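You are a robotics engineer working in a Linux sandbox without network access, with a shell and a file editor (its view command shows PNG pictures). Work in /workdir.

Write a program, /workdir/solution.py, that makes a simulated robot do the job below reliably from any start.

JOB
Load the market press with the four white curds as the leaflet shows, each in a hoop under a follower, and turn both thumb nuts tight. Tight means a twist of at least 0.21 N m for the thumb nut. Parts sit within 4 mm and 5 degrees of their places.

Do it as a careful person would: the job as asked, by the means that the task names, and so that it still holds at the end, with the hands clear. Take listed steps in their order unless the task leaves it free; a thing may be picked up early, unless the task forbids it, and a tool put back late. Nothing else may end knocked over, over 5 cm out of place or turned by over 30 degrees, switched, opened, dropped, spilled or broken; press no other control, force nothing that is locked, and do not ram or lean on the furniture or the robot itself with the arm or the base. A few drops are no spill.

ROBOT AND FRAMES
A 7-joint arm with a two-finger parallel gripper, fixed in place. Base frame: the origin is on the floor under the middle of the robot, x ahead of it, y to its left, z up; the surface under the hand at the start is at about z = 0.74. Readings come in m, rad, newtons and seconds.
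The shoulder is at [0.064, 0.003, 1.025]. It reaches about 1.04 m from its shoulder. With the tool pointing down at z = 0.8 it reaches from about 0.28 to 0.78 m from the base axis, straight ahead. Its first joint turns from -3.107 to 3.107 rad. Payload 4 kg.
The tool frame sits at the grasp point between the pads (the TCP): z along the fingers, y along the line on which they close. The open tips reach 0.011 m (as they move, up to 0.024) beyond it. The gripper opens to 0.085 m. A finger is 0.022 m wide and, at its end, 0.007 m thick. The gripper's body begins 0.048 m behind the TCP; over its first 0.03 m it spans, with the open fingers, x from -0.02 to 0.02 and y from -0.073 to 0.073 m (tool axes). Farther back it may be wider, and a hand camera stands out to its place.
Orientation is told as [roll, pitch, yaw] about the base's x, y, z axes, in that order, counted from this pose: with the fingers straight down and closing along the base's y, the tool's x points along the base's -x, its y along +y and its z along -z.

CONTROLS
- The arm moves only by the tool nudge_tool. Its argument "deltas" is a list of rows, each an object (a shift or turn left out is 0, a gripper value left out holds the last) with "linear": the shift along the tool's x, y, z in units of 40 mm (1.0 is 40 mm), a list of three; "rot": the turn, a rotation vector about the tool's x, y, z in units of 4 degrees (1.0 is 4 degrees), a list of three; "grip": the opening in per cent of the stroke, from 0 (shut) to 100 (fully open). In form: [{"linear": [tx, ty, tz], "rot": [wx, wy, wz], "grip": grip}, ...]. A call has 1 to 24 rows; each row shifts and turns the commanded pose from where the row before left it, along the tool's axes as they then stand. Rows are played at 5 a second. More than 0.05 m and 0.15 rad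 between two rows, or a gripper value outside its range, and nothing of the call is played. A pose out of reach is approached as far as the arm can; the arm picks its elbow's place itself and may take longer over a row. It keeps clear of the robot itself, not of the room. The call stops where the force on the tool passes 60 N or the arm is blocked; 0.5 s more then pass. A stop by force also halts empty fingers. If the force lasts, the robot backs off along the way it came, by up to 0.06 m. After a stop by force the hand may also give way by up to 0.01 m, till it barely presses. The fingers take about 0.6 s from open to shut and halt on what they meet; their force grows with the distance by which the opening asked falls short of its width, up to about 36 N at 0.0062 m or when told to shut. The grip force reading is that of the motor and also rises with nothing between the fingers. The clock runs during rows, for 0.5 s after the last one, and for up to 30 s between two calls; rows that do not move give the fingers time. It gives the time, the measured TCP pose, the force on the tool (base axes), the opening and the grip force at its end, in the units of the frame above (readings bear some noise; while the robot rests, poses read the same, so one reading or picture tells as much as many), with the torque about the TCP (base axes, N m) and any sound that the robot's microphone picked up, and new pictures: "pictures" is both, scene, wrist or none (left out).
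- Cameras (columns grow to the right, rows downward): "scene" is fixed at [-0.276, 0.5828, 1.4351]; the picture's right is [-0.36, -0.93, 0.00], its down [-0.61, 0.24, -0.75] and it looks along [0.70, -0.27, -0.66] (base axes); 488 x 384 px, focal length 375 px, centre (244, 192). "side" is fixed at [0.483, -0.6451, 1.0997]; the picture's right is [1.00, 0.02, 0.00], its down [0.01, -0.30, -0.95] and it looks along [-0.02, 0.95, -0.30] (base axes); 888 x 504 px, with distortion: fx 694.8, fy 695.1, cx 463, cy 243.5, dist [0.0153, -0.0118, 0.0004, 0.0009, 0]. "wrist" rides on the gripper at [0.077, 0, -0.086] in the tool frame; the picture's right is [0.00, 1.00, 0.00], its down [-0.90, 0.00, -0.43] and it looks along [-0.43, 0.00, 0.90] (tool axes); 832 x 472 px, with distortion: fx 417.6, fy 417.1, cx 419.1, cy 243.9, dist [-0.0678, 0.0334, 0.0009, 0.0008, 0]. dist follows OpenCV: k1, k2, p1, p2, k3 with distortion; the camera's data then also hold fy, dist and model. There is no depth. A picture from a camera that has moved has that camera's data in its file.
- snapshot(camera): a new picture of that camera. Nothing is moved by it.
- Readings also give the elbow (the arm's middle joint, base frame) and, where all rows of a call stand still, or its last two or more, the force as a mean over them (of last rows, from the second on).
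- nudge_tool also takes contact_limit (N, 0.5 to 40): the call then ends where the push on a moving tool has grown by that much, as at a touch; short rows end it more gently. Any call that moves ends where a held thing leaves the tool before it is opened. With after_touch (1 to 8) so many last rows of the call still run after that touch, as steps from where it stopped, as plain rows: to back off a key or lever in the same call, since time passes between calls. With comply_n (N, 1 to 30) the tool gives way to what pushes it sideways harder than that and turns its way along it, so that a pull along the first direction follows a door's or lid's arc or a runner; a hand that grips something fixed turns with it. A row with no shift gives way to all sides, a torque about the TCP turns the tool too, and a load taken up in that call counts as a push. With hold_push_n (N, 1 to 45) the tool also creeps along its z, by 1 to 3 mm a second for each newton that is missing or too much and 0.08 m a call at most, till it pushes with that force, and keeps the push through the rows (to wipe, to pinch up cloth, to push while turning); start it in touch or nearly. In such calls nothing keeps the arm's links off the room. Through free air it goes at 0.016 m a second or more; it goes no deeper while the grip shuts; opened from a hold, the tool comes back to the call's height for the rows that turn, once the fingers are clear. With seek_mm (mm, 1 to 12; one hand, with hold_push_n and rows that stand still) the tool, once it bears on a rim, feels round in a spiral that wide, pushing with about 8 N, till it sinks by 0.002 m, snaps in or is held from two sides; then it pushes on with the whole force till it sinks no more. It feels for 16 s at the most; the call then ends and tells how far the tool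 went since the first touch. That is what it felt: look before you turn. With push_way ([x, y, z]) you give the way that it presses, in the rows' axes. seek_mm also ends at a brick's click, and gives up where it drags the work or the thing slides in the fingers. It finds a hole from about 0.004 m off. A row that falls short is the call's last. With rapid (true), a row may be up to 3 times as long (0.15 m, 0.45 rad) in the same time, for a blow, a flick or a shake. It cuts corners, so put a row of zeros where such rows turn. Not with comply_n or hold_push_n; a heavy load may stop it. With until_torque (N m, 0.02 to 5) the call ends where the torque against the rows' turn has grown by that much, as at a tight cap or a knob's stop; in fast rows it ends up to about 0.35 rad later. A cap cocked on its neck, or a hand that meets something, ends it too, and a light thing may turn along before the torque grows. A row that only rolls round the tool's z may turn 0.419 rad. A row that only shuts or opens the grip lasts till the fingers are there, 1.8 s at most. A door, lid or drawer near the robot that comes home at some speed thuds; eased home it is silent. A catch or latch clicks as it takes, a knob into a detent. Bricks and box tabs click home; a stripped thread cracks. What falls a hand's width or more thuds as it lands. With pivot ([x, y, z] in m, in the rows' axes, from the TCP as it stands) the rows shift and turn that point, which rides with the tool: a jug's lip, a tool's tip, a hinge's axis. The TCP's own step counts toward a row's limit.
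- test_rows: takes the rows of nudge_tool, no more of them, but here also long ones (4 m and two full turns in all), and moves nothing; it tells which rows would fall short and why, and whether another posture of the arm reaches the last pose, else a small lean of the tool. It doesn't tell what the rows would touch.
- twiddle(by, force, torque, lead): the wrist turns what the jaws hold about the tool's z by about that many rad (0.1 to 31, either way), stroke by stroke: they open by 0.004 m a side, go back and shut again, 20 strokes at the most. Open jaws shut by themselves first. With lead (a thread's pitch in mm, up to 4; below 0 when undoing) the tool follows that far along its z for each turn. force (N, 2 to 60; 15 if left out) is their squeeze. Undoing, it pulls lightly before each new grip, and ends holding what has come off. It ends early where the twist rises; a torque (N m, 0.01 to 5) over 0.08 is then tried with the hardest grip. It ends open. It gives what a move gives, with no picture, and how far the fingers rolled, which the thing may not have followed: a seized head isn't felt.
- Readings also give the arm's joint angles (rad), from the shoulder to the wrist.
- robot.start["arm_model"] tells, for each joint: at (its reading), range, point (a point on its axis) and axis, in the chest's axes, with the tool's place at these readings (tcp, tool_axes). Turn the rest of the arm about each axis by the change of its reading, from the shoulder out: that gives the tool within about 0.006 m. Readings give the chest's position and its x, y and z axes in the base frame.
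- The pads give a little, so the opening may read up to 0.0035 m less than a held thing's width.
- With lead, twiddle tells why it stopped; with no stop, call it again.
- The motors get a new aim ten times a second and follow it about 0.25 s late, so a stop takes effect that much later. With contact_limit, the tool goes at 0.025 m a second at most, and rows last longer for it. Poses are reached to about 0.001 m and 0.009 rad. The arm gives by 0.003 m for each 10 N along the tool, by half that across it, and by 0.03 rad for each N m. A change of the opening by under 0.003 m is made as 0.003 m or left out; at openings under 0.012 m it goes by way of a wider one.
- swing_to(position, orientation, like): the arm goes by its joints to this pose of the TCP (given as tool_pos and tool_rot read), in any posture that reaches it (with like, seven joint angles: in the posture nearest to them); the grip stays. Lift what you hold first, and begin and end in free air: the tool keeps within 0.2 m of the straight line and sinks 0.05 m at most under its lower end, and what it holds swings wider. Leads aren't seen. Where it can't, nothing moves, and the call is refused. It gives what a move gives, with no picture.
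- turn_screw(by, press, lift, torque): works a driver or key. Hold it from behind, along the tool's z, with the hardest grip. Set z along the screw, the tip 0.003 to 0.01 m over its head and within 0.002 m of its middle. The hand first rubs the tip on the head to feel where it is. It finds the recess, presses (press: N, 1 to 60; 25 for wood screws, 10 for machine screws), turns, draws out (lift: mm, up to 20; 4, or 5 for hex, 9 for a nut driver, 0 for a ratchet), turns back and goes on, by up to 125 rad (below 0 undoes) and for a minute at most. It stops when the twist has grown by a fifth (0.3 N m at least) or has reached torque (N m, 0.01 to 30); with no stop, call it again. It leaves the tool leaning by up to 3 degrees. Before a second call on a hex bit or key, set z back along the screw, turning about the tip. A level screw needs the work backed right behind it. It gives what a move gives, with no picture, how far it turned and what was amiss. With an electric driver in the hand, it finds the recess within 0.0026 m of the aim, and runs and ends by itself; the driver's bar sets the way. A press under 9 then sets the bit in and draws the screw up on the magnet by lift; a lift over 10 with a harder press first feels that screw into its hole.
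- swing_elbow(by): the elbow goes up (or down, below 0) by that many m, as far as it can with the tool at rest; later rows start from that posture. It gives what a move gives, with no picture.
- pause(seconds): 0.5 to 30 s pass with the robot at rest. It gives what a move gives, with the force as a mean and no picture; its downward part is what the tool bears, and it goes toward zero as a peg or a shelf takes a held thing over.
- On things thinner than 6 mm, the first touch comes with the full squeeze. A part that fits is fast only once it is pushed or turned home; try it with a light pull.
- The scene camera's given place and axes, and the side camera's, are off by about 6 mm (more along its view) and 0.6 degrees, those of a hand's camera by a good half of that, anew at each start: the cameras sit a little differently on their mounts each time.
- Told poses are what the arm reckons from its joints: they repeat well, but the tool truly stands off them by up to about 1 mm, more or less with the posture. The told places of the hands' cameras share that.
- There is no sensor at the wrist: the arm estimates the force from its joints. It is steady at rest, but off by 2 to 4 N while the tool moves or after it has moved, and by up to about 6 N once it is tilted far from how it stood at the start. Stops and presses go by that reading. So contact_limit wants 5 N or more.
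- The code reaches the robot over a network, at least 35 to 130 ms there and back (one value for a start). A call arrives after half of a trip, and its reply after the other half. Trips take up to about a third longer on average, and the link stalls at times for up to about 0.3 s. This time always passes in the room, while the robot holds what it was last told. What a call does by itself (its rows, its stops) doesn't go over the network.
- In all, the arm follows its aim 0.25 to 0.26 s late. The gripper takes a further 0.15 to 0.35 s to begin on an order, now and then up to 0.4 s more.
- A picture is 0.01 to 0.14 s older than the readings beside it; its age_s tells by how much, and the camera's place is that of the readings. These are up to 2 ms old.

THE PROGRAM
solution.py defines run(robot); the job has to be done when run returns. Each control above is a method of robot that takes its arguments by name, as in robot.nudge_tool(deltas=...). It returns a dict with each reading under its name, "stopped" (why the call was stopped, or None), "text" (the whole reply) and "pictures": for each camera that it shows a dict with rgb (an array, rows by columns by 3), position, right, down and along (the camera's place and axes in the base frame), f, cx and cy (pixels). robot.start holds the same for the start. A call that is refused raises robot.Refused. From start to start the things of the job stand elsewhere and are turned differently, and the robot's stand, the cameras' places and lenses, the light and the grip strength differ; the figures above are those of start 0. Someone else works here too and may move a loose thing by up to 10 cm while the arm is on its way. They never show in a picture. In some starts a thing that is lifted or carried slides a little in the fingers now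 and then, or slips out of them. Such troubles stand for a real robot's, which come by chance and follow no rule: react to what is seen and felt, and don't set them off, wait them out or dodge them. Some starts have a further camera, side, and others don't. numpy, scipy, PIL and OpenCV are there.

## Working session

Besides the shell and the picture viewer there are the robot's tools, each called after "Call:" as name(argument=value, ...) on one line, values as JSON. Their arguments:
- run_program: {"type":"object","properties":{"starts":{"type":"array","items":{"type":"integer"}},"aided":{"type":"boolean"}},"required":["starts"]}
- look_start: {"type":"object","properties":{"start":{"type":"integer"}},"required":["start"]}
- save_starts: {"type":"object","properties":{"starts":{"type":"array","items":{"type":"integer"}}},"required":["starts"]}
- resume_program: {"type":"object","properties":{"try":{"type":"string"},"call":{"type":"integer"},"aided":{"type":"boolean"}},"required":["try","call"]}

Start 0 reads:
time_s: 0.0
tool_pos: [0.4599, -0.0164, 1.0453]
tool_rot: [0.002, -0.002, -0.002]
ft_force: [0.0, 0.0, 0.0]
ft_torque: [0.0, 0.0, 0.0]
finger_gap: 0.0853
grasp_force: 0.2
joint angles: [2.171, -0.777, 1.419, 1.625, 0.766, 1.635, 2.391]
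elbow: [0.2331, -0.2339, 1.3291]
chest position: [-0.0, 0.0, 1.0247]
chest axes: [[1.0, -0.0002, 0.0], [0.0002, 1.0, 0.0], [0.0, 0.0, 1.0]]
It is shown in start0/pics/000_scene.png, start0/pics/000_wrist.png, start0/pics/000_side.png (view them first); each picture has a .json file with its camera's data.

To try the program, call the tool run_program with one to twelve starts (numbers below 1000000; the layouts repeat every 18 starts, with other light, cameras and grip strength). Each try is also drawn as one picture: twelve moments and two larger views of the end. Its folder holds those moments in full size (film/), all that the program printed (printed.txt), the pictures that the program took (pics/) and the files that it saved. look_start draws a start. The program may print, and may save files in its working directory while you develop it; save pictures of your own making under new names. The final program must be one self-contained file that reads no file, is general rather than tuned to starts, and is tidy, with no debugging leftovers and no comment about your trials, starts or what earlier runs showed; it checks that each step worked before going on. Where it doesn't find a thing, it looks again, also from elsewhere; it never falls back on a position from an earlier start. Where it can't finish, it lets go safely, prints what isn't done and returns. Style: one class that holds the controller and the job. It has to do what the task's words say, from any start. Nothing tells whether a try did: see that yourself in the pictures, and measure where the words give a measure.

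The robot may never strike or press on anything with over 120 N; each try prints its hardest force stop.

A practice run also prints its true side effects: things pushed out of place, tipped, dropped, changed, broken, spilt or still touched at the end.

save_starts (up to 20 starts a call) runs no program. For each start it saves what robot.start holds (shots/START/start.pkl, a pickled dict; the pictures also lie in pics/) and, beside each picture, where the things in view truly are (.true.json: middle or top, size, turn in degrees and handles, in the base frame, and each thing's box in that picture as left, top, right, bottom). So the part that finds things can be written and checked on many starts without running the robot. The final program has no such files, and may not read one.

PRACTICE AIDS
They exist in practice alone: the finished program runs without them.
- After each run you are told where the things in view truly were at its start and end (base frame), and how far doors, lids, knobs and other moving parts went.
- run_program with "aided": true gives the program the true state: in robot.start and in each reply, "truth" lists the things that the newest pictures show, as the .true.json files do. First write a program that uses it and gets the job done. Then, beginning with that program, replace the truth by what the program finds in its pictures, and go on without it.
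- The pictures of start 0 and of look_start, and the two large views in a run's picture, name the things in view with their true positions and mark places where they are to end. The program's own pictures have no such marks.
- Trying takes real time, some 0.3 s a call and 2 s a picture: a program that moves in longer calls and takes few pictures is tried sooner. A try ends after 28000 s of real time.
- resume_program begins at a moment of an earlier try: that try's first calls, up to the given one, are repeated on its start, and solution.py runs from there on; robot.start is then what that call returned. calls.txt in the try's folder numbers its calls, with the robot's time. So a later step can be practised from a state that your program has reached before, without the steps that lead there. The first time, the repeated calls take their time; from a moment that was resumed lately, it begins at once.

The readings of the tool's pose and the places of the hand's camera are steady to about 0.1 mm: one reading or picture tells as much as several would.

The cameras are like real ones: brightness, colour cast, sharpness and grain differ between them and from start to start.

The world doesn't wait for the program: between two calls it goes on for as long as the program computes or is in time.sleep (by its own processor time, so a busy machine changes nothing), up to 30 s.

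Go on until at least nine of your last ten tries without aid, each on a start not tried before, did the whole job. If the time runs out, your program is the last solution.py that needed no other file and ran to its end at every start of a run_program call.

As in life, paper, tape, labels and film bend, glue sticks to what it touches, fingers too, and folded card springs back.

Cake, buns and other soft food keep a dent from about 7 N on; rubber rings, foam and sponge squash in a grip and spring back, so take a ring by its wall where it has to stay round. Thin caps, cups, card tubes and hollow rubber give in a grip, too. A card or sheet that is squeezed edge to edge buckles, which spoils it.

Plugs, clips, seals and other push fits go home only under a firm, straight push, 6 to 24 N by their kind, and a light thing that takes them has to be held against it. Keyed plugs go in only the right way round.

```bash
cd /workdir; ls -laR . | head -50; cat start0/pics/*.json; nproc; free -g; python3 -V
```

```text
.:
total 16
drwxr-xr-x  4 agent agent 4096 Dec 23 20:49 .
drwxr-xr-x 22 root  root  4096 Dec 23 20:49 ..
drwxr-xr-x  2 agent agent 4096 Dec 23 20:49 pics
drwxr-xr-x  3 agent agent 4096 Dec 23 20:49 start0

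./pics:
total 8
drwxr-xr-x 2 agent agent 4096 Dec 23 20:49 .
drwxr-xr-x 4 agent agent 4096 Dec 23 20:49 ..

./start0:
total 12
drwxr-xr-x 3 agent agent 4096 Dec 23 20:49 .
drwxr-xr-x 4 agent agent 4096 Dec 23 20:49 ..
drwxr-xr-x 2 agent agent 4096 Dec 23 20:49 pics

./start0/pics:
total 1660
drwxr-xr-x 2 agent agent   4096 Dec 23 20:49 .
drwxr-xr-x 3 agent agent   4096 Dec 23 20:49 ..
-rw-r--r-- 1 agent agent    197 Jan  1  1970 000_scene.json
-rw-r--r-- 1 agent agent 361134 Jan  1  1970 000_scene.png
-rw-r--r-- 1 agent agent    274 Jan  1  1970 000_side.json
-rw-r--r-- 1 agent agent 683613 Jan  1  1970 000_side.png
-rw-r--r-- 1 agent agent    274 Jan  1  1970 000_wrist.json
-rw-r--r-- 1 agent agent 627847 Jan  1  1970 000_wrist.png
{"position": [-0.276, 0.5828, 1.4351], "right": [-0.359, -0.9333, 0.0], "down": [-0.6128, 0.2357, -0.7543], "along": [0.704, -0.2708, -0.6566], "f": 374.6, "cx": 244.0, "cy": 192.0, "age_s": 0.048}{"position": [0.483, -0.6451, 1.0997], "right": [0.9997, 0.0232, 0.0], "down": [0.0069, -0.2973, -0.9548], "along": [-0.0221, 0.9545, -0.2974], "f": 694.8, "cx": 463.0, "cy": 243.5, "fy": 695.1, "dist": [0.0153, -0.0118, 0.0004, 0.0009, 0], "model": "radial", "age_s": 0.05}{"position": [0.3832, -0.0172, 1.1323], "right": [0.0039, 1.0, 0.0023], "down": [0.9019, -0.0045, 0.4319], "along": [0.4319, 0.0005, -0.9019], "f": 417.6, "cx": 419.1, "cy": 243.9, "fy": 417.1, "dist": [-0.0678, 0.0334, 0.0009, 0.0008, 0], "model": "radial", "age_s": 0.035}2
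               total        used        free      shared  buff/cache   available
Mem:               3           0           3           0           0           3
Swap:              0           0           0
Python 3.13.15
```

View /workdir/start0/pics/000_scene.png

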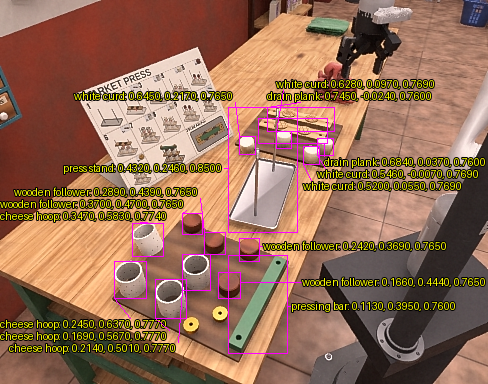

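View /workdir/start0/pics/000_wrist.png

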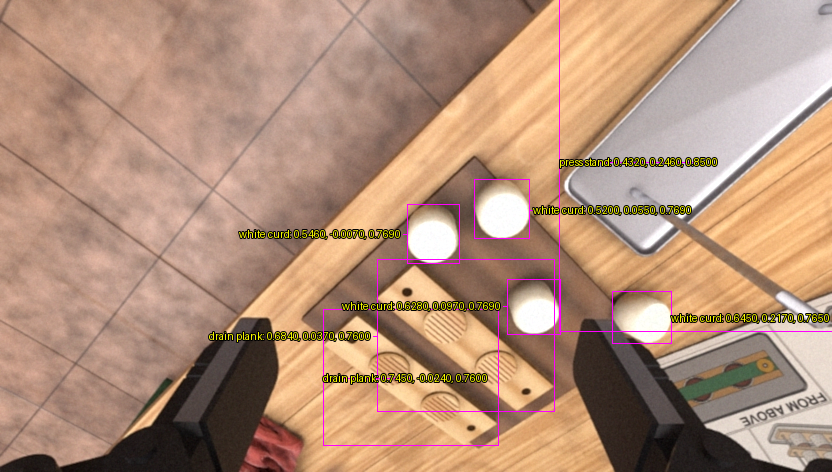

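View /workdir/start0/pics/000_side.png

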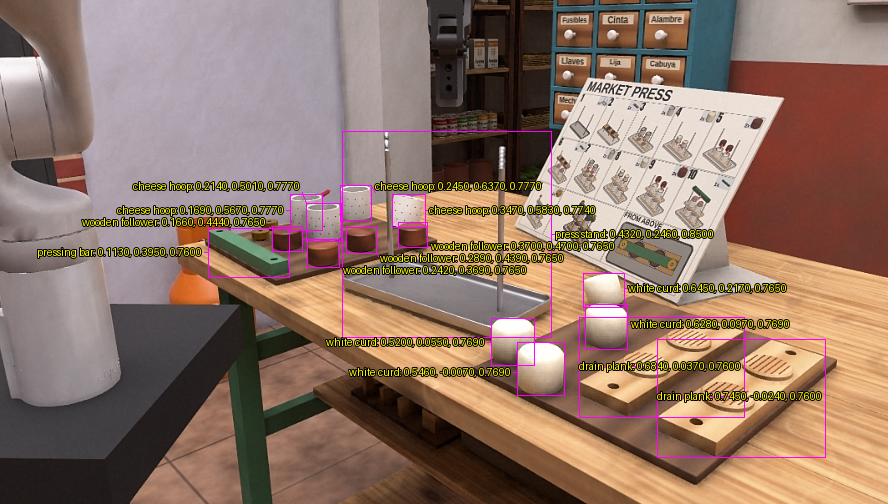

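Call:
save_starts(starts=[0,1,2,3,4,5,6,7,8,9,10,11,12,13,14,15,16,17])

```text
shots/0: start.pkl, pics/000_scene.true.json, pics/000_wrist.true.json, pics/000_side.true.json
shots/1: start.pkl, pics/000_scene.true.json, pics/000_wrist.true.json, pics/000_side.true.json
shots/2: start.pkl, pics/000_scene.true.json, pics/000_wrist.true.json, pics/000_side.true.json
shots/3: start.pkl, pics/000_scene.true.json, pics/000_wrist.true.json, pics/000_side.true.json
shots/4: start.pkl, pics/000_scene.true.json, pics/000_wrist.true.json, pics/000_side.true.json
shots/5: start.pkl, pics/000_scene.true.json, pics/000_wrist.true.json, pics/000_side.true.json
shots/6: start.pkl, pics/000_scene.true.json, pics/000_wrist.true.json, pics/000_side.true.json
shots/7: start.pkl, pics/000_scene.true.json, pics/000_wrist.true.json, pics/000_side.true.json
shots/8: start.pkl, pics/000_scene.true.json, pics/000_wrist.true.json, pics/000_side.true.json
shots/9: start.pkl, pics/000_scene.true.json, pics/000_wrist.true.json, pics/000_side.true.json
shots/10: start.pkl, pics/000_scene.true.json, pics/000_wrist.true.json, pics/000_side.true.json
shots/11: start.pkl, pics/000_scene.true.json, pics/000_wrist.true.json, pics/000_side.true.json
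shots/12: start.pkl, pics/000_scene.true.json, pics/000_wrist.true.json, pics/000_side.true.json
shots/13: start.pkl, pics/000_scene.true.json, pics/000_wrist.true.json, pics/000_side.true.json
shots/14: start.pkl, pics/000_scene.true.json, pics/000_wrist.true.json, pics/000_side.true.json
shots/15: start.pkl, pics/000_scene.true.json, pics/000_wrist.true.json, pics/000_side.true.json
shots/16: start.pkl, pics/000_scene.true.json, pics/000_wrist.true.json, pics/000_side.true.json
shots/17: start.pkl, pics/000_scene.true.json, pics/000_wrist.true.json, pics/000_side.true.json
```

```bash
cd /workdir; ls shots/0 shots/0/pics; cat shots/0/pics/000_scene.true.json; echo; python3 -c "
import pickle
s=pickle.load(open('shots/0/start.pkl','rb'))
for k,v in s.items():
    if k=='pictures':
        for c,p in v.items(): print(c,{a:(b.shape if a=='rgb' else b) for a,b in p.items()})
    else: print(k,repr(v))
"; pip list 2>/dev/null
```

```text
shots/0:
pics
start.pkl

shots/0/pics:
000_scene.json
000_scene.png
000_scene.true.json
000_side.json
000_side.png
000_side.true.json
000_wrist.json
000_wrist.png
000_wrist.true.json
{"time_s": 0.0, "things": [{"name": "press stand", "centre": [0.432, 0.246, 0.85], "size": [0.28, 0.13, 0.22], "yaw": 142.0, "tilt": 0, "foot_top_z": [0.74, 0.96], "box": [228, 107, 297, 232]}, {"name": "drain plank", "centre": [0.684, 0.037, 0.76], "size": [0.23, 0.056, 0.02], "yaw": 45.0, "tilt": 0, "foot_top_z": [0.75, 0.77], "box": [258, 118, 327, 143]}, {"name": "cheese hoop", "centre": [0.245, 0.637, 0.777], "size": [0.056, 0.056, 0.054], "yaw": -50.0, "tilt": 0, "foot_top_z": [0.75, 0.804], "box": [114, 261, 146, 298]}, {"name": "white curd", "centre": [0.546, -0.007, 0.769], "size": [0.046, 0.046, 0.038], "yaw": -132.0, "tilt": 0, "foot_top_z": [0.75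, 0.788], "box": [317, 138, 333, 155]}, {"name": "wooden follower", "centre": [0.37, 0.47, 0.765], "size": [0.047, 0.047, 0.03], "yaw": 17.0, "tilt": 0, "foot_top_z": [0.75, 0.78], "box": [182, 213, 202, 234]}, {"name": "cheese hoop", "centre": [0.169, 0.567, 0.777], "size": [0.056, 0.056, 0.054], "yaw": -47.0, "tilt": 0, "foot_top_z": [0.75, 0.804], "box": [155, 279, 186, 318]}, {"name": "white curd", "centre": [0.52, 0.055, 0.769], "size": [0.046, 0.046, 0.038], "yaw": 143.0, "tilt": 0, "foot_top_z": [0.75, 0.788], "box": [303, 146, 319, 164]}, {"name": "wooden follower", "centre": [0.289, 0.439, 0.765], "size": [0.047, 0.047, 0.03], "yaw": -47.0, "tilt": 0, "foot_top_z": [0.75, 0.78], "box": [204, 232, 225, 254]}, {"name": "drain plank", "centre": [0.745, -0.024, 0.76], "size": [0.23, 0.056, 0.02], "yaw": 45.0, "tilt": 0, "foot_top_z": [0.75, 0.77], "box": [267, 107, 334, 131]}, {"name": "cheese hoop", "centre": [0.347, 0.583, 0.774], "size": [0.056, 0.056, 0.054], "yaw": 95.0, "tilt": 16, "foot_top_z": [0.737, 0.811], "box": [132, 223, 163, 256]}, {"name": "white curd", "centre": [0.628, 0.097, 0.769], "size": [0.046, 0.046, 0.038], "yaw": -101.0, "tilt": 0, "foot_top_z": [0.75, 0.788], "box": [276, 131, 291, 148]}, {"name": "wooden follower", "centre": [0.242, 0.369, 0.765], "size": [0.047, 0.047, 0.03], "yaw": -133.0, "tilt": 0, "foot_top_z": [0.75, 0.78], "box": [239, 238, 259, 261]}, {"name": "cheese hoop", "centre": [0.214, 0.501, 0.777], "size": [0.056, 0.056, 0.054], "yaw": -121.0, "tilt": 0, "foot_top_z": [0.75, 0.804], "box": [182, 254, 210, 290]}, {"name": "white curd", "centre": [0.645, 0.217, 0.765], "size": [0.046, 0.046, 0.038], "yaw": -20.0, "tilt": 22, "foot_top_z": [0.736, 0.794], "box": [239, 136, 255, 154]}, {"name": "wooden follower", "centre": [0.166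, 0.444, 0.765], "size": [0.047, 0.047, 0.03], "yaw": -47.0, "tilt": 0, "foot_top_z": [0.75, 0.78], "box": [218, 272, 240, 298]}, {"name": "pressing bar", "centre": [0.113, 0.395, 0.76], "size": [0.23, 0.028, 0.02], "yaw": -47.0, "tilt": 0, "foot_top_z": [0.75, 0.77], "box": [228, 255, 287, 353]}]}
stopped None
text 'time_s: 0.0\ntool_pos: [0.4599, -0.0164, 1.0453]\ntool_rot: [0.002, -0.002, -0.002]\nft_force: [0.0, 0.0, 0.0]\nft_torque: [0.0, 0.0, 0.0]\nfinger_gap: 0.0853\ngrasp_force: 0.2\njoint angles: [2.171, -0.777, 1.419, 1.625, 0.766, 1.635, 2.391]\nelbow: [0.2331, -0.2339, 1.3291]\nchest position: [-0.0, 0.0, 1.0247]\nchest axes: [[1.0, -0.0002, 0.0], [0.0002, 1.0, 0.0], [0.0, 0.0, 1.0]]'
time_s 0.0
tool_pos [0.4599, -0.0164, 1.0453]
tool_rot [0.002, -0.002, -0.002]
ft_force [0.0, 0.0, 0.0]
ft_torque [0.0, 0.0, 0.0]
finger_gap 0.0853
grasp_force 0.2
joint angles [2.171, -0.777, 1.419, 1.625, 0.766, 1.635, 2.391]
elbow [0.2331, -0.2339, 1.3291]
chest position [-0.0, 0.0, 1.0247]
chest axes [[1.0, -0.0002, 0.0], [0.0002, 1.0, 0.0], [0.0, 0.0, 1.0]]
scene {'position': array([-0.276 ,  0.5828,  1.4351]), 'right': array([-0.359 , -0.9333,  0.    ]), 'down': array([-0.6128,  0.2357, -0.7543]), 'along': array([ 0.704 , -0.2708, -0.6566]), 'f': 374.6, 'cx': 244.0, 'cy': 192.0, 'age_s': 0.048, 'rgb': (384, 488, 3)}
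wrist {'position': array([ 0.3832, -0.0172,  1.1323]), 'right': array([0.0039, 1.    , 0.0023]), 'down': array([ 0.9019, -0.0045,  0.4319]), 'along': array([ 4.319e-01,  5.000e-04, -9.019e-01]), 'f': 417.6, 'cx': 419.1, 'cy': 243.9, 'fy': 417.1, 'dist': array([-0.0678,  0.0334,  0.0009,  0.0008,  0.    ]), 'model': 'radial', 'age_s': 0.035, 'rgb': (472, 832, 3)}
side {'position': array([ 0.483 , -0.6451,  1.0997]), 'right': array([0.9997, 0.0232, 0.    ]), 'down': array([ 0.0069, -0.2973, -0.9548]), 'along': array([-0.0221,  0.9545, -0.2974]), 'f': 694.8, 'cx': 463.0, 'cy': 243.5, 'fy': 695.1, 'dist': array([ 0.0153, -0.0118,  0.0004,  0.0009,  0.    ]), 'model': 'radial', 'age_s': 0.05, 'rgb': (504, 888, 3)}
arm_model {'at': [2.17119, -0.77685, 1.41825, 1.6256, 0.76707, 1.63572, 2.3918], 'range': [[-3.05433, 3.05433], [-2.19911, 2.19911], [-3.05433, 3.05433], [0.03491, 2.53073], [-3.05433, 3.05433], [-2.04204, 2.04204], [-3.05433, 3.05433]], 'point': [[0.06, 0.0, -0.1284], [0.0644, 0.003, 0.0], [0.153, -0.1151, 0.15], [0.233, -0.2336, 0.3045], [0.3821, -0.089, 0.3229], [0.4595, -0.017, 0.33], [0.4596, -0.0165, 0.1626]], 'axis': [[0.0, 0.0, 1.0], [-0.8251, -0.5649, 0.0], [-0.3961, 0.5785, -0.7131], [-0.5235, 0.4957, 0.6929], [-0.7315, -0.6785, -0.0673], [-0.68, 0.7332, 0.0007], [-0.0013, -0.0022, 1.0]], 'slides': [False, False, False, False, False, False, False], 'tcp': [0.4598, -0.0162, 0.0205], 'tool_axes': [[-1.0, 0.002, -0.0013], [0.002, 1.0, 0.0022], [0.0013, 0.0022, -1.0]]}
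```

```bash
cd /workdir; python3 -c "
import json,glob
for s in range(18):
    seen={}
    for c in ['scene','side','wrist']:
        try: t=json.load(open(f'shots/{s}/pics/000_{c}.true.json'))
        except Exception as e: continue
        for th in t['things']:
            seen[(th['name'],tuple(th['centre']))]=th
    print('START',s)
    for k in sorted(seen):
        th=seen[k]
        print('  ',th['name'],th['centre'],th['size'],th['yaw'],th['tilt'],{a:b for a,b in th.items() if a not in('name','centre','size','yaw','tilt','foot_top_z','box')})
" | head -150; python3 -c "import cv2,scipy,numpy;print(cv2.__version__,scipy.__version__,numpy.__version__)"; which gcc g++
```

```text
START 0
   cheese hoop [0.169, 0.567, 0.777] [0.056, 0.056, 0.054] -47.0 0 {}
   cheese hoop [0.214, 0.501, 0.777] [0.056, 0.056, 0.054] -121.0 0 {}
   cheese hoop [0.245, 0.637, 0.777] [0.056, 0.056, 0.054] -50.0 0 {}
   cheese hoop [0.347, 0.583, 0.774] [0.056, 0.056, 0.054] 95.0 16 {}
   drain plank [0.684, 0.037, 0.76] [0.23, 0.056, 0.02] 45.0 0 {}
   drain plank [0.745, -0.024, 0.76] [0.23, 0.056, 0.02] 45.0 0 {}
   press stand [0.432, 0.246, 0.85] [0.28, 0.13, 0.22] 142.0 0 {}
   pressing bar [0.113, 0.395, 0.76] [0.23, 0.028, 0.02] -47.0 0 {}
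   white curd [0.52, 0.055, 0.769] [0.046, 0.046, 0.038] 143.0 0 {}
   white curd [0.546, -0.007, 0.769] [0.046, 0.046, 0.038] -132.0 0 {}
   white curd [0.628, 0.097, 0.769] [0.046, 0.046, 0.038] -101.0 0 {}
   white curd [0.645, 0.217, 0.765] [0.046, 0.046, 0.038] -20.0 22 {}
   wooden follower [0.166, 0.444, 0.765] [0.047, 0.047, 0.03] -47.0 0 {}
   wooden follower [0.242, 0.369, 0.765] [0.047, 0.047, 0.03] -133.0 0 {}
   wooden follower [0.289, 0.439, 0.765] [0.047, 0.047, 0.03] -47.0 0 {}
   wooden follower [0.37, 0.47, 0.765] [0.047, 0.047, 0.03] 17.0 0 {}
START 1
   cheese hoop [0.088, 0.513, 0.773] [0.056, 0.056, 0.054] -144.0 16 {}
   cheese hoop [0.191, 0.549, 0.777] [0.056, 0.056, 0.054] -38.0 0 {}
   cheese hoop [0.22, 0.674, 0.773] [0.056, 0.056, 0.054] -82.0 13 {}
   cheese hoop [0.335, 0.589, 0.777] [0.056, 0.056, 0.054] -132.0 0 {}
   drain plank [0.67, 0.041, 0.76] [0.23, 0.056, 0.02] 37.0 0 {}
   drain plank [0.789, 0.026, 0.76] [0.23, 0.056, 0.02] -138.0 0 {}
   press stand [0.43, 0.305, 0.85] [0.28, 0.13, 0.22] -130.0 0 {}
   pressing bar [0.161, 0.371, 0.76] [0.23, 0.028, 0.02] -38.0 0 {}
   white curd [0.508, 0.073, 0.769] [0.046, 0.046, 0.038] 146.0 0 {}
   white curd [0.58, 0.095, 0.769] [0.046, 0.046, 0.038] -53.0 0 {}
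   white curd [0.617, -0.082, 0.769] [0.046, 0.046, 0.038] 36.0 0 {}
   white curd [0.642, 0.142, 0.769] [0.046, 0.046, 0.038] -53.0 0 {}
   wooden follower [0.206, 0.427, 0.765] [0.047, 0.047, 0.03] -38.0 0 {}
   wooden follower [0.281, 0.356, 0.765] [0.047, 0.047, 0.03] 65.0 0 {}
   wooden follower [0.329, 0.44, 0.765] [0.047, 0.047, 0.03] -38.0 0 {}
   wooden follower [0.396, 0.539, 0.765] [0.047, 0.047, 0.03] 89.0 0 {}
START 2
   cheese hoop [0.48, 0.267, 0.777] [0.056, 0.056, 0.054] -96.0 0 {}
   cheese hoop [0.488, 0.354, 0.777] [0.056, 0.056, 0.054] -96.0 0 {}
   cheese hoop [0.565, 0.258, 0.777] [0.056, 0.056, 0.054] -96.0 0 {}
   cheese hoop [0.581, 0.386, 0.777] [0.056, 0.056, 0.054] 117.0 0 {}
   drain plank [0.443, -0.339, 0.76] [0.23, 0.056, 0.02] 1.0 0 {}
   drain plank [0.446, -0.426, 0.76] [0.23, 0.056, 0.02] 1.0 0 {}
   press stand [0.493, -0.011, 0.85] [0.28, 0.13, 0.22] -26.0 0 {}
   pressing bar [0.322, 0.282, 0.76] [0.23, 0.028, 0.02] -96.0 0 {}
   white curd [0.324, -0.245, 0.769] [0.046, 0.046, 0.038] -89.0 0 {}
   white curd [0.402, -0.243, 0.769] [0.046, 0.046, 0.038] -89.0 0 {}
   white curd [0.474, -0.265, 0.769] [0.046, 0.046, 0.038] -49.0 0 {}
   white curd [0.587, -0.22, 0.769] [0.046, 0.046, 0.038] -33.0 0 {}
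   wooden follower [0.378, 0.262, 0.765] [0.047, 0.047, 0.03] 100.0 0 {}
   wooden follower [0.386, 0.187, 0.765] [0.047, 0.047, 0.03] -96.0 0 {}
   wooden follower [0.525, 0.167, 0.765] [0.047, 0.047, 0.03] -79.0 0 {}
   wooden follower [0.607, 0.165, 0.762] [0.047, 0.047, 0.03] -83.0 22 {}
START 3
   cheese hoop [0.434, 0.235, 0.777] [0.056, 0.056, 0.054] -90.0 0 {}
   cheese hoop [0.434, 0.323, 0.777] [0.056, 0.056, 0.054] -90.0 0 {}
   cheese hoop [0.519, 0.349, 0.777] [0.056, 0.056, 0.054] -147.0 0 {}
   cheese hoop [0.572, 0.242, 0.774] [0.056, 0.056, 0.054] 78.0 19 {}
   drain plank [0.426, -0.483, 0.76] [0.23, 0.056, 0.02] 5.0 0 {}
   drain plank [0.544, -0.401, 0.76] [0.23, 0.056, 0.02] -176.0 0 {}
   press stand [0.461, -0.074, 0.85] [0.28, 0.13, 0.22] -61.0 0 {}
   pressing bar [0.251, 0.174, 0.758] [0.23, 0.028, 0.02] 100.0 14 {}
   white curd [0.297, -0.401, 0.769] [0.046, 0.046, 0.038] 143.0 0 {}
   white curd [0.313, -0.277, 0.769] [0.046, 0.046, 0.038] -26.0 0 {}
   white curd [0.402, -0.306, 0.769] [0.046, 0.046, 0.038] 8.0 0 {}
   white curd [0.573, -0.304, 0.766] [0.046, 0.046, 0.038] -27.0 25 {}
   wooden follower [0.255, 0.376, 0.761] [0.047, 0.047, 0.03] -169.0 21 {}
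   wooden follower [0.348, 0.235, 0.765] [0.047, 0.047, 0.03] -90.0 0 {}
   wooden follower [0.367, 0.139, 0.765] [0.047, 0.047, 0.03] 156.0 0 {}
   wooden follower [0.57, 0.127, 0.762] [0.047, 0.047, 0.03] 40.0 23 {}
START 4
   cheese hoop [0.159, 0.759, 0.777] [0.056, 0.056, 0.054] -143.0 0 {}
   cheese hoop [0.217, 0.644, 0.777] [0.056, 0.056, 0.054] -50.0 0 {}
   cheese hoop [0.25, 0.811, 0.777] [0.056, 0.056, 0.054] 171.0 0 {}
   cheese hoop [0.288, 0.711, 0.777] [0.056, 0.056, 0.054] -53.0 0 {}
   drain plank [0.639, 0.109, 0.76] [0.23, 0.056, 0.02] 172.0 0 {}
   drain plank [0.749, 0.313, 0.76] [0.23, 0.056, 0.02] 50.0 0 {}
   press stand [0.419, 0.441, 0.85] [0.28, 0.13, 0.22] -117.0 0 {}
   pressing bar [0.094, 0.563, 0.76] [0.23, 0.028, 0.02] -53.0 0 {}
   white curd [0.458, 0.169, 0.766] [0.046, 0.046, 0.038] 9.0 27 {}
   white curd [0.502, 0.256, 0.769] [0.046, 0.046, 0.038] -157.0 0 {}
   white curd [0.576, 0.325, 0.769] [0.046, 0.046, 0.038] -50.0 0 {}
   white curd [0.629, 0.378, 0.769] [0.046, 0.046, 0.038] 103.0 0 {}
   wooden follower [0.151, 0.607, 0.765] [0.047, 0.047, 0.03] -53.0 0 {}
   wooden follower [0.217, 0.512, 0.765] [0.047, 0.047, 0.03] 173.0 0 {}
   wooden follower [0.273, 0.589, 0.765] [0.047, 0.047, 0.03] -53.0 0 {}
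   wooden follower [0.341, 0.641, 0.765] [0.047, 0.047, 0.03] -53.0 0 {}
START 5
   cheese hoop [0.048, 0.657, 0.774] [0.056, 0.056, 0.054] 179.0 18 {}
   cheese hoop [0.143, 0.712, 0.777] [0.056, 0.056, 0.054] 91.0 0 {}
   cheese hoop [0.164, 0.571, 0.777] [0.056, 0.056, 0.054] -44.0 0 {}
   cheese hoop [0.278, 0.659, 0.773] [0.056, 0.056, 0.054] 172.0 15 {}
   drain plank [0.621, 0.122, 0.76] [0.23, 0.056, 0.02] 49.0 0 {}
   drain plank [0.705, 0.091, 0.76] [0.23, 0.056, 0.02] -128.0 0 {}
   press stand [0.365, 0.404, 0.85] [0.28, 0.13, 0.22] -132.0 0 {}
   pressing bar [0.054, 0.457, 0.76] [0.23, 0.028, 0.02] -44.0 0 {}
   white curd [0.404, 0.106, 0.766] [0.046, 0.046, 0.038] -178.0 26 {}
   white curd [0.534, 0.131, 0.769] [0.046, 0.046, 0.038] -114.0 0 {}
   white curd [0.558, 0.236, 0.769] [0.046, 0.046, 0.038] 26.0 0 {}
   white curd [0.631, 0.292, 0.769] [0.046, 0.046, 0.038] 79.0 0 {}
   wooden follower [0.115, 0.492, 0.765] [0.047, 0.047, 0.03] -150.0 0 {}
   wooden follower [0.191, 0.444, 0.765] [0.047, 0.047, 0.03] 166.0 0 {}
   wooden follower [0.227, 0.509, 0.765] [0.047, 0.047, 0.03] -44.0 0 {}
   wooden follower [0.332, 0.576, 0.765] [0.047, 0.047, 0.03] 130.0 0 {}
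START 6
   cheese hoop [0.147, 0.669, 0.777] [0.056, 0.056, 0.054] -44.0 0 {}
   cheese hoop [0.211, 0.607, 0.777] [0.056, 0.056, 0.054] -44.0 0 {}
   cheese hoop [0.227, 0.758, 0.777] [0.056, 0.056, 0.054] -74.0 0 {}
   cheese hoop [0.285, 0.647, 0.777] [0.056, 0.056, 0.054] -40.0 0 {}
   drain plank [0.648, 0.159, 0.76] [0.23, 0.056, 0.02] 41.0 0 {}
   drain plank [0.705, 0.093, 0.76] [0.23, 0.056, 0.02] 41.0 0 {}
   press stand [0.414, 0.394, 0.85] [0.28, 0.13, 0.22] -50.0 0 {}
   pressing bar [0.101, 0.494, 0.76] [0.23, 0.028, 0.02] -44.0 0 {}
   white curd [0.454, 0.16, 0.769] [0.046, 0.046, 0.038] -92.0 0 {}
   white curd [0.548, 0.184, 0.769] [0.046, 0.046, 0.038] 13.0 0 {}
   white curd [0.614, 0.258, 0.769] [0.046, 0.046, 0.038] -49.0 0 {}
   white curd [0.645, 0.357, 0.767] [0.046, 0.046, 0.038] -20.0 29 {}
   wooden follower [0.151, 0.546, 0.765] [0.047, 0.047, 0.03] -44.0 0 {}
   wooden follower [0.214, 0.484, 0.765] [0.047, 0.047, 0.03] -44.0 0 {}
   wooden follower [0.262, 0.524, 0.765] [0.047, 0.047, 0.03] 51.0 0 {}
   wooden follower [0.384, 0.612, 0.765] [0.047, 0.047, 0.03] 122.0 0 {}
START 7
   cheese hoop [-0.032, 0.562, 0.772] [0.056, 0.056, 0.054] 54.0 13 {}
   cheese hoop [0.159, 0.733, 0.777] [0.056, 0.056, 0.054] -146.0 0 {}
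   cheese hoop [0.186, 0.583, 0.777] [0.056, 0.056, 0.054] -44.0 0 {}
   cheese hoop [0.245, 0.645, 0.777] [0.056, 0.056, 0.054] -44.0 0 {}
   drain plank [0.615, 0.129, 0.76] [0.23, 0.056, 0.02] 35.0 0 {}
   drain plank [0.675, 0.047, 0.76] [0.23, 0.056, 0.02] 45.0 0 {}
   press stand [0.376, 0.331, 0.85] [0.28, 0.13, 0.22] 4.0 0 {}
   pressing bar [0.096, 0.455, 0.76] [0.23, 0.028, 0.02] 137.0 0 {}
   white curd [0.463, 0.032, 0.766] [0.046, 0.046, 0.038] 84.0 28 {}
   white curd [0.476, 0.152, 0.769] [0.046, 0.046, 0.038] -159.0 0 {}
   white curd [0.572, 0.204, 0.769] [0.046, 0.046, 0.038] -45.0 0 {}
   white curd [0.594, 0.288, 0.769] [0.046, 0.046, 0.038] -30.0 0 {}
   wooden follower [0.126, 0.521, 0.765] [0.047, 0.047, 0.03] -44.0 0 {}
   wooden follower [0.189, 0.476, 0.765] [0.047, 0.047, 0.03] -21.0 0 {}
   wooden follower [0.258, 0.521, 0.765] [0.047, 0.047, 0.03] 162.0 0 {}
   wooden follower [0.349, 0.576, 0.765] [0.047, 0.047, 0.03] 103.0 0 {}
START 8
   cheese hoop [0.152, 0.601, 0.777] [0.056, 0.056, 0.054] 93.0 0 {}
   cheese hoop [0.227, 0.504, 0.777] [0.056, 0.056, 0.054] -49.0 0 {}
   cheese hoop [0.266, 0.647, 0.777] [0.056, 0.056, 0.054] 27.0 0 {}
   cheese hoop [0.292, 0.56, 0.777] [0.056, 0.056, 0.054] -49.0 0 {}
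   drain plank [0.684, 0.037, 0.76] [0.23, 0.056, 0.02] 45.0 0 {}
   drain plank [0.812, 0.038, 0.76] [0.23, 0.056, 0.02] 47.0 0 {}
   press stand [0.454, 0.308, 0.85] [0.28, 0.13, 0.22] 43.0 0 {}
   pressing bar [0.107, 0.401, 0.76] [0.23, 0.028, 0.02] -49.0 0 {}
   white curd [0.478, 0.006, 0.764] [0.046, 0.046, 0.038] 63.0 18 {}
   white curd [0.588, 0.078, 0.769] [0.046, 0.046, 0.038] -45.0 0 {}
   white curd [0.63, 0.204, 0.765] [0.046, 0.046, 0.038] 58.0 21 {}
   white curd [0.704, 0.247, 0.765] [0.046, 0.046, 0.038] -105.0 22 {}
   wooden follower [0.15, 0.445, 0.765] [0.047, 0.047, 0.03] 42.0 0 {}
4.12.0 1.16.1 2.3.5Exception ignored on flushing sys.stdout:
BrokenPipeError: [Errno 32] Broken pipe
which: no gcc in (/usr/local/sbin:/usr/local/bin:/usr/sbin:/usr/bin:/sbin:/bin)
which: no g++ in (/usr/local/sbin:/usr/local/bin:/usr/sbin:/usr/bin:/sbin:/bin)
```

```bash
cd /workdir; mkdir -p v; python3 -c "
import cv2,numpy as np
ims=[cv2.imread(f'shots/{s}/pics/000_scene.png') for s in range(18)]
print([i.shape for i in ims])
for k in range(2):
    a=[cv2.resize(i,(488,384)) for i in ims[9*k:9*k+9]]
    cv2.imwrite(f'v/scenes{k}.png',np.vstack([np.hstack(a[3*r:3*r+3]) for r in range(3)]))
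"
```

```text
[(384, 488, 3), (384, 488, 3), (384, 488, 3), (384, 488, 3), (384, 488, 3), (384, 488, 3), (384, 488, 3), (384, 488, 3), (384, 488, 3), (384, 488, 3), (384, 488, 3), (384, 488, 3), (384, 488, 3), (384, 488, 3), (384, 488, 3), (384, 488, 3), (384, 488, 3), (384, 488, 3)]
```

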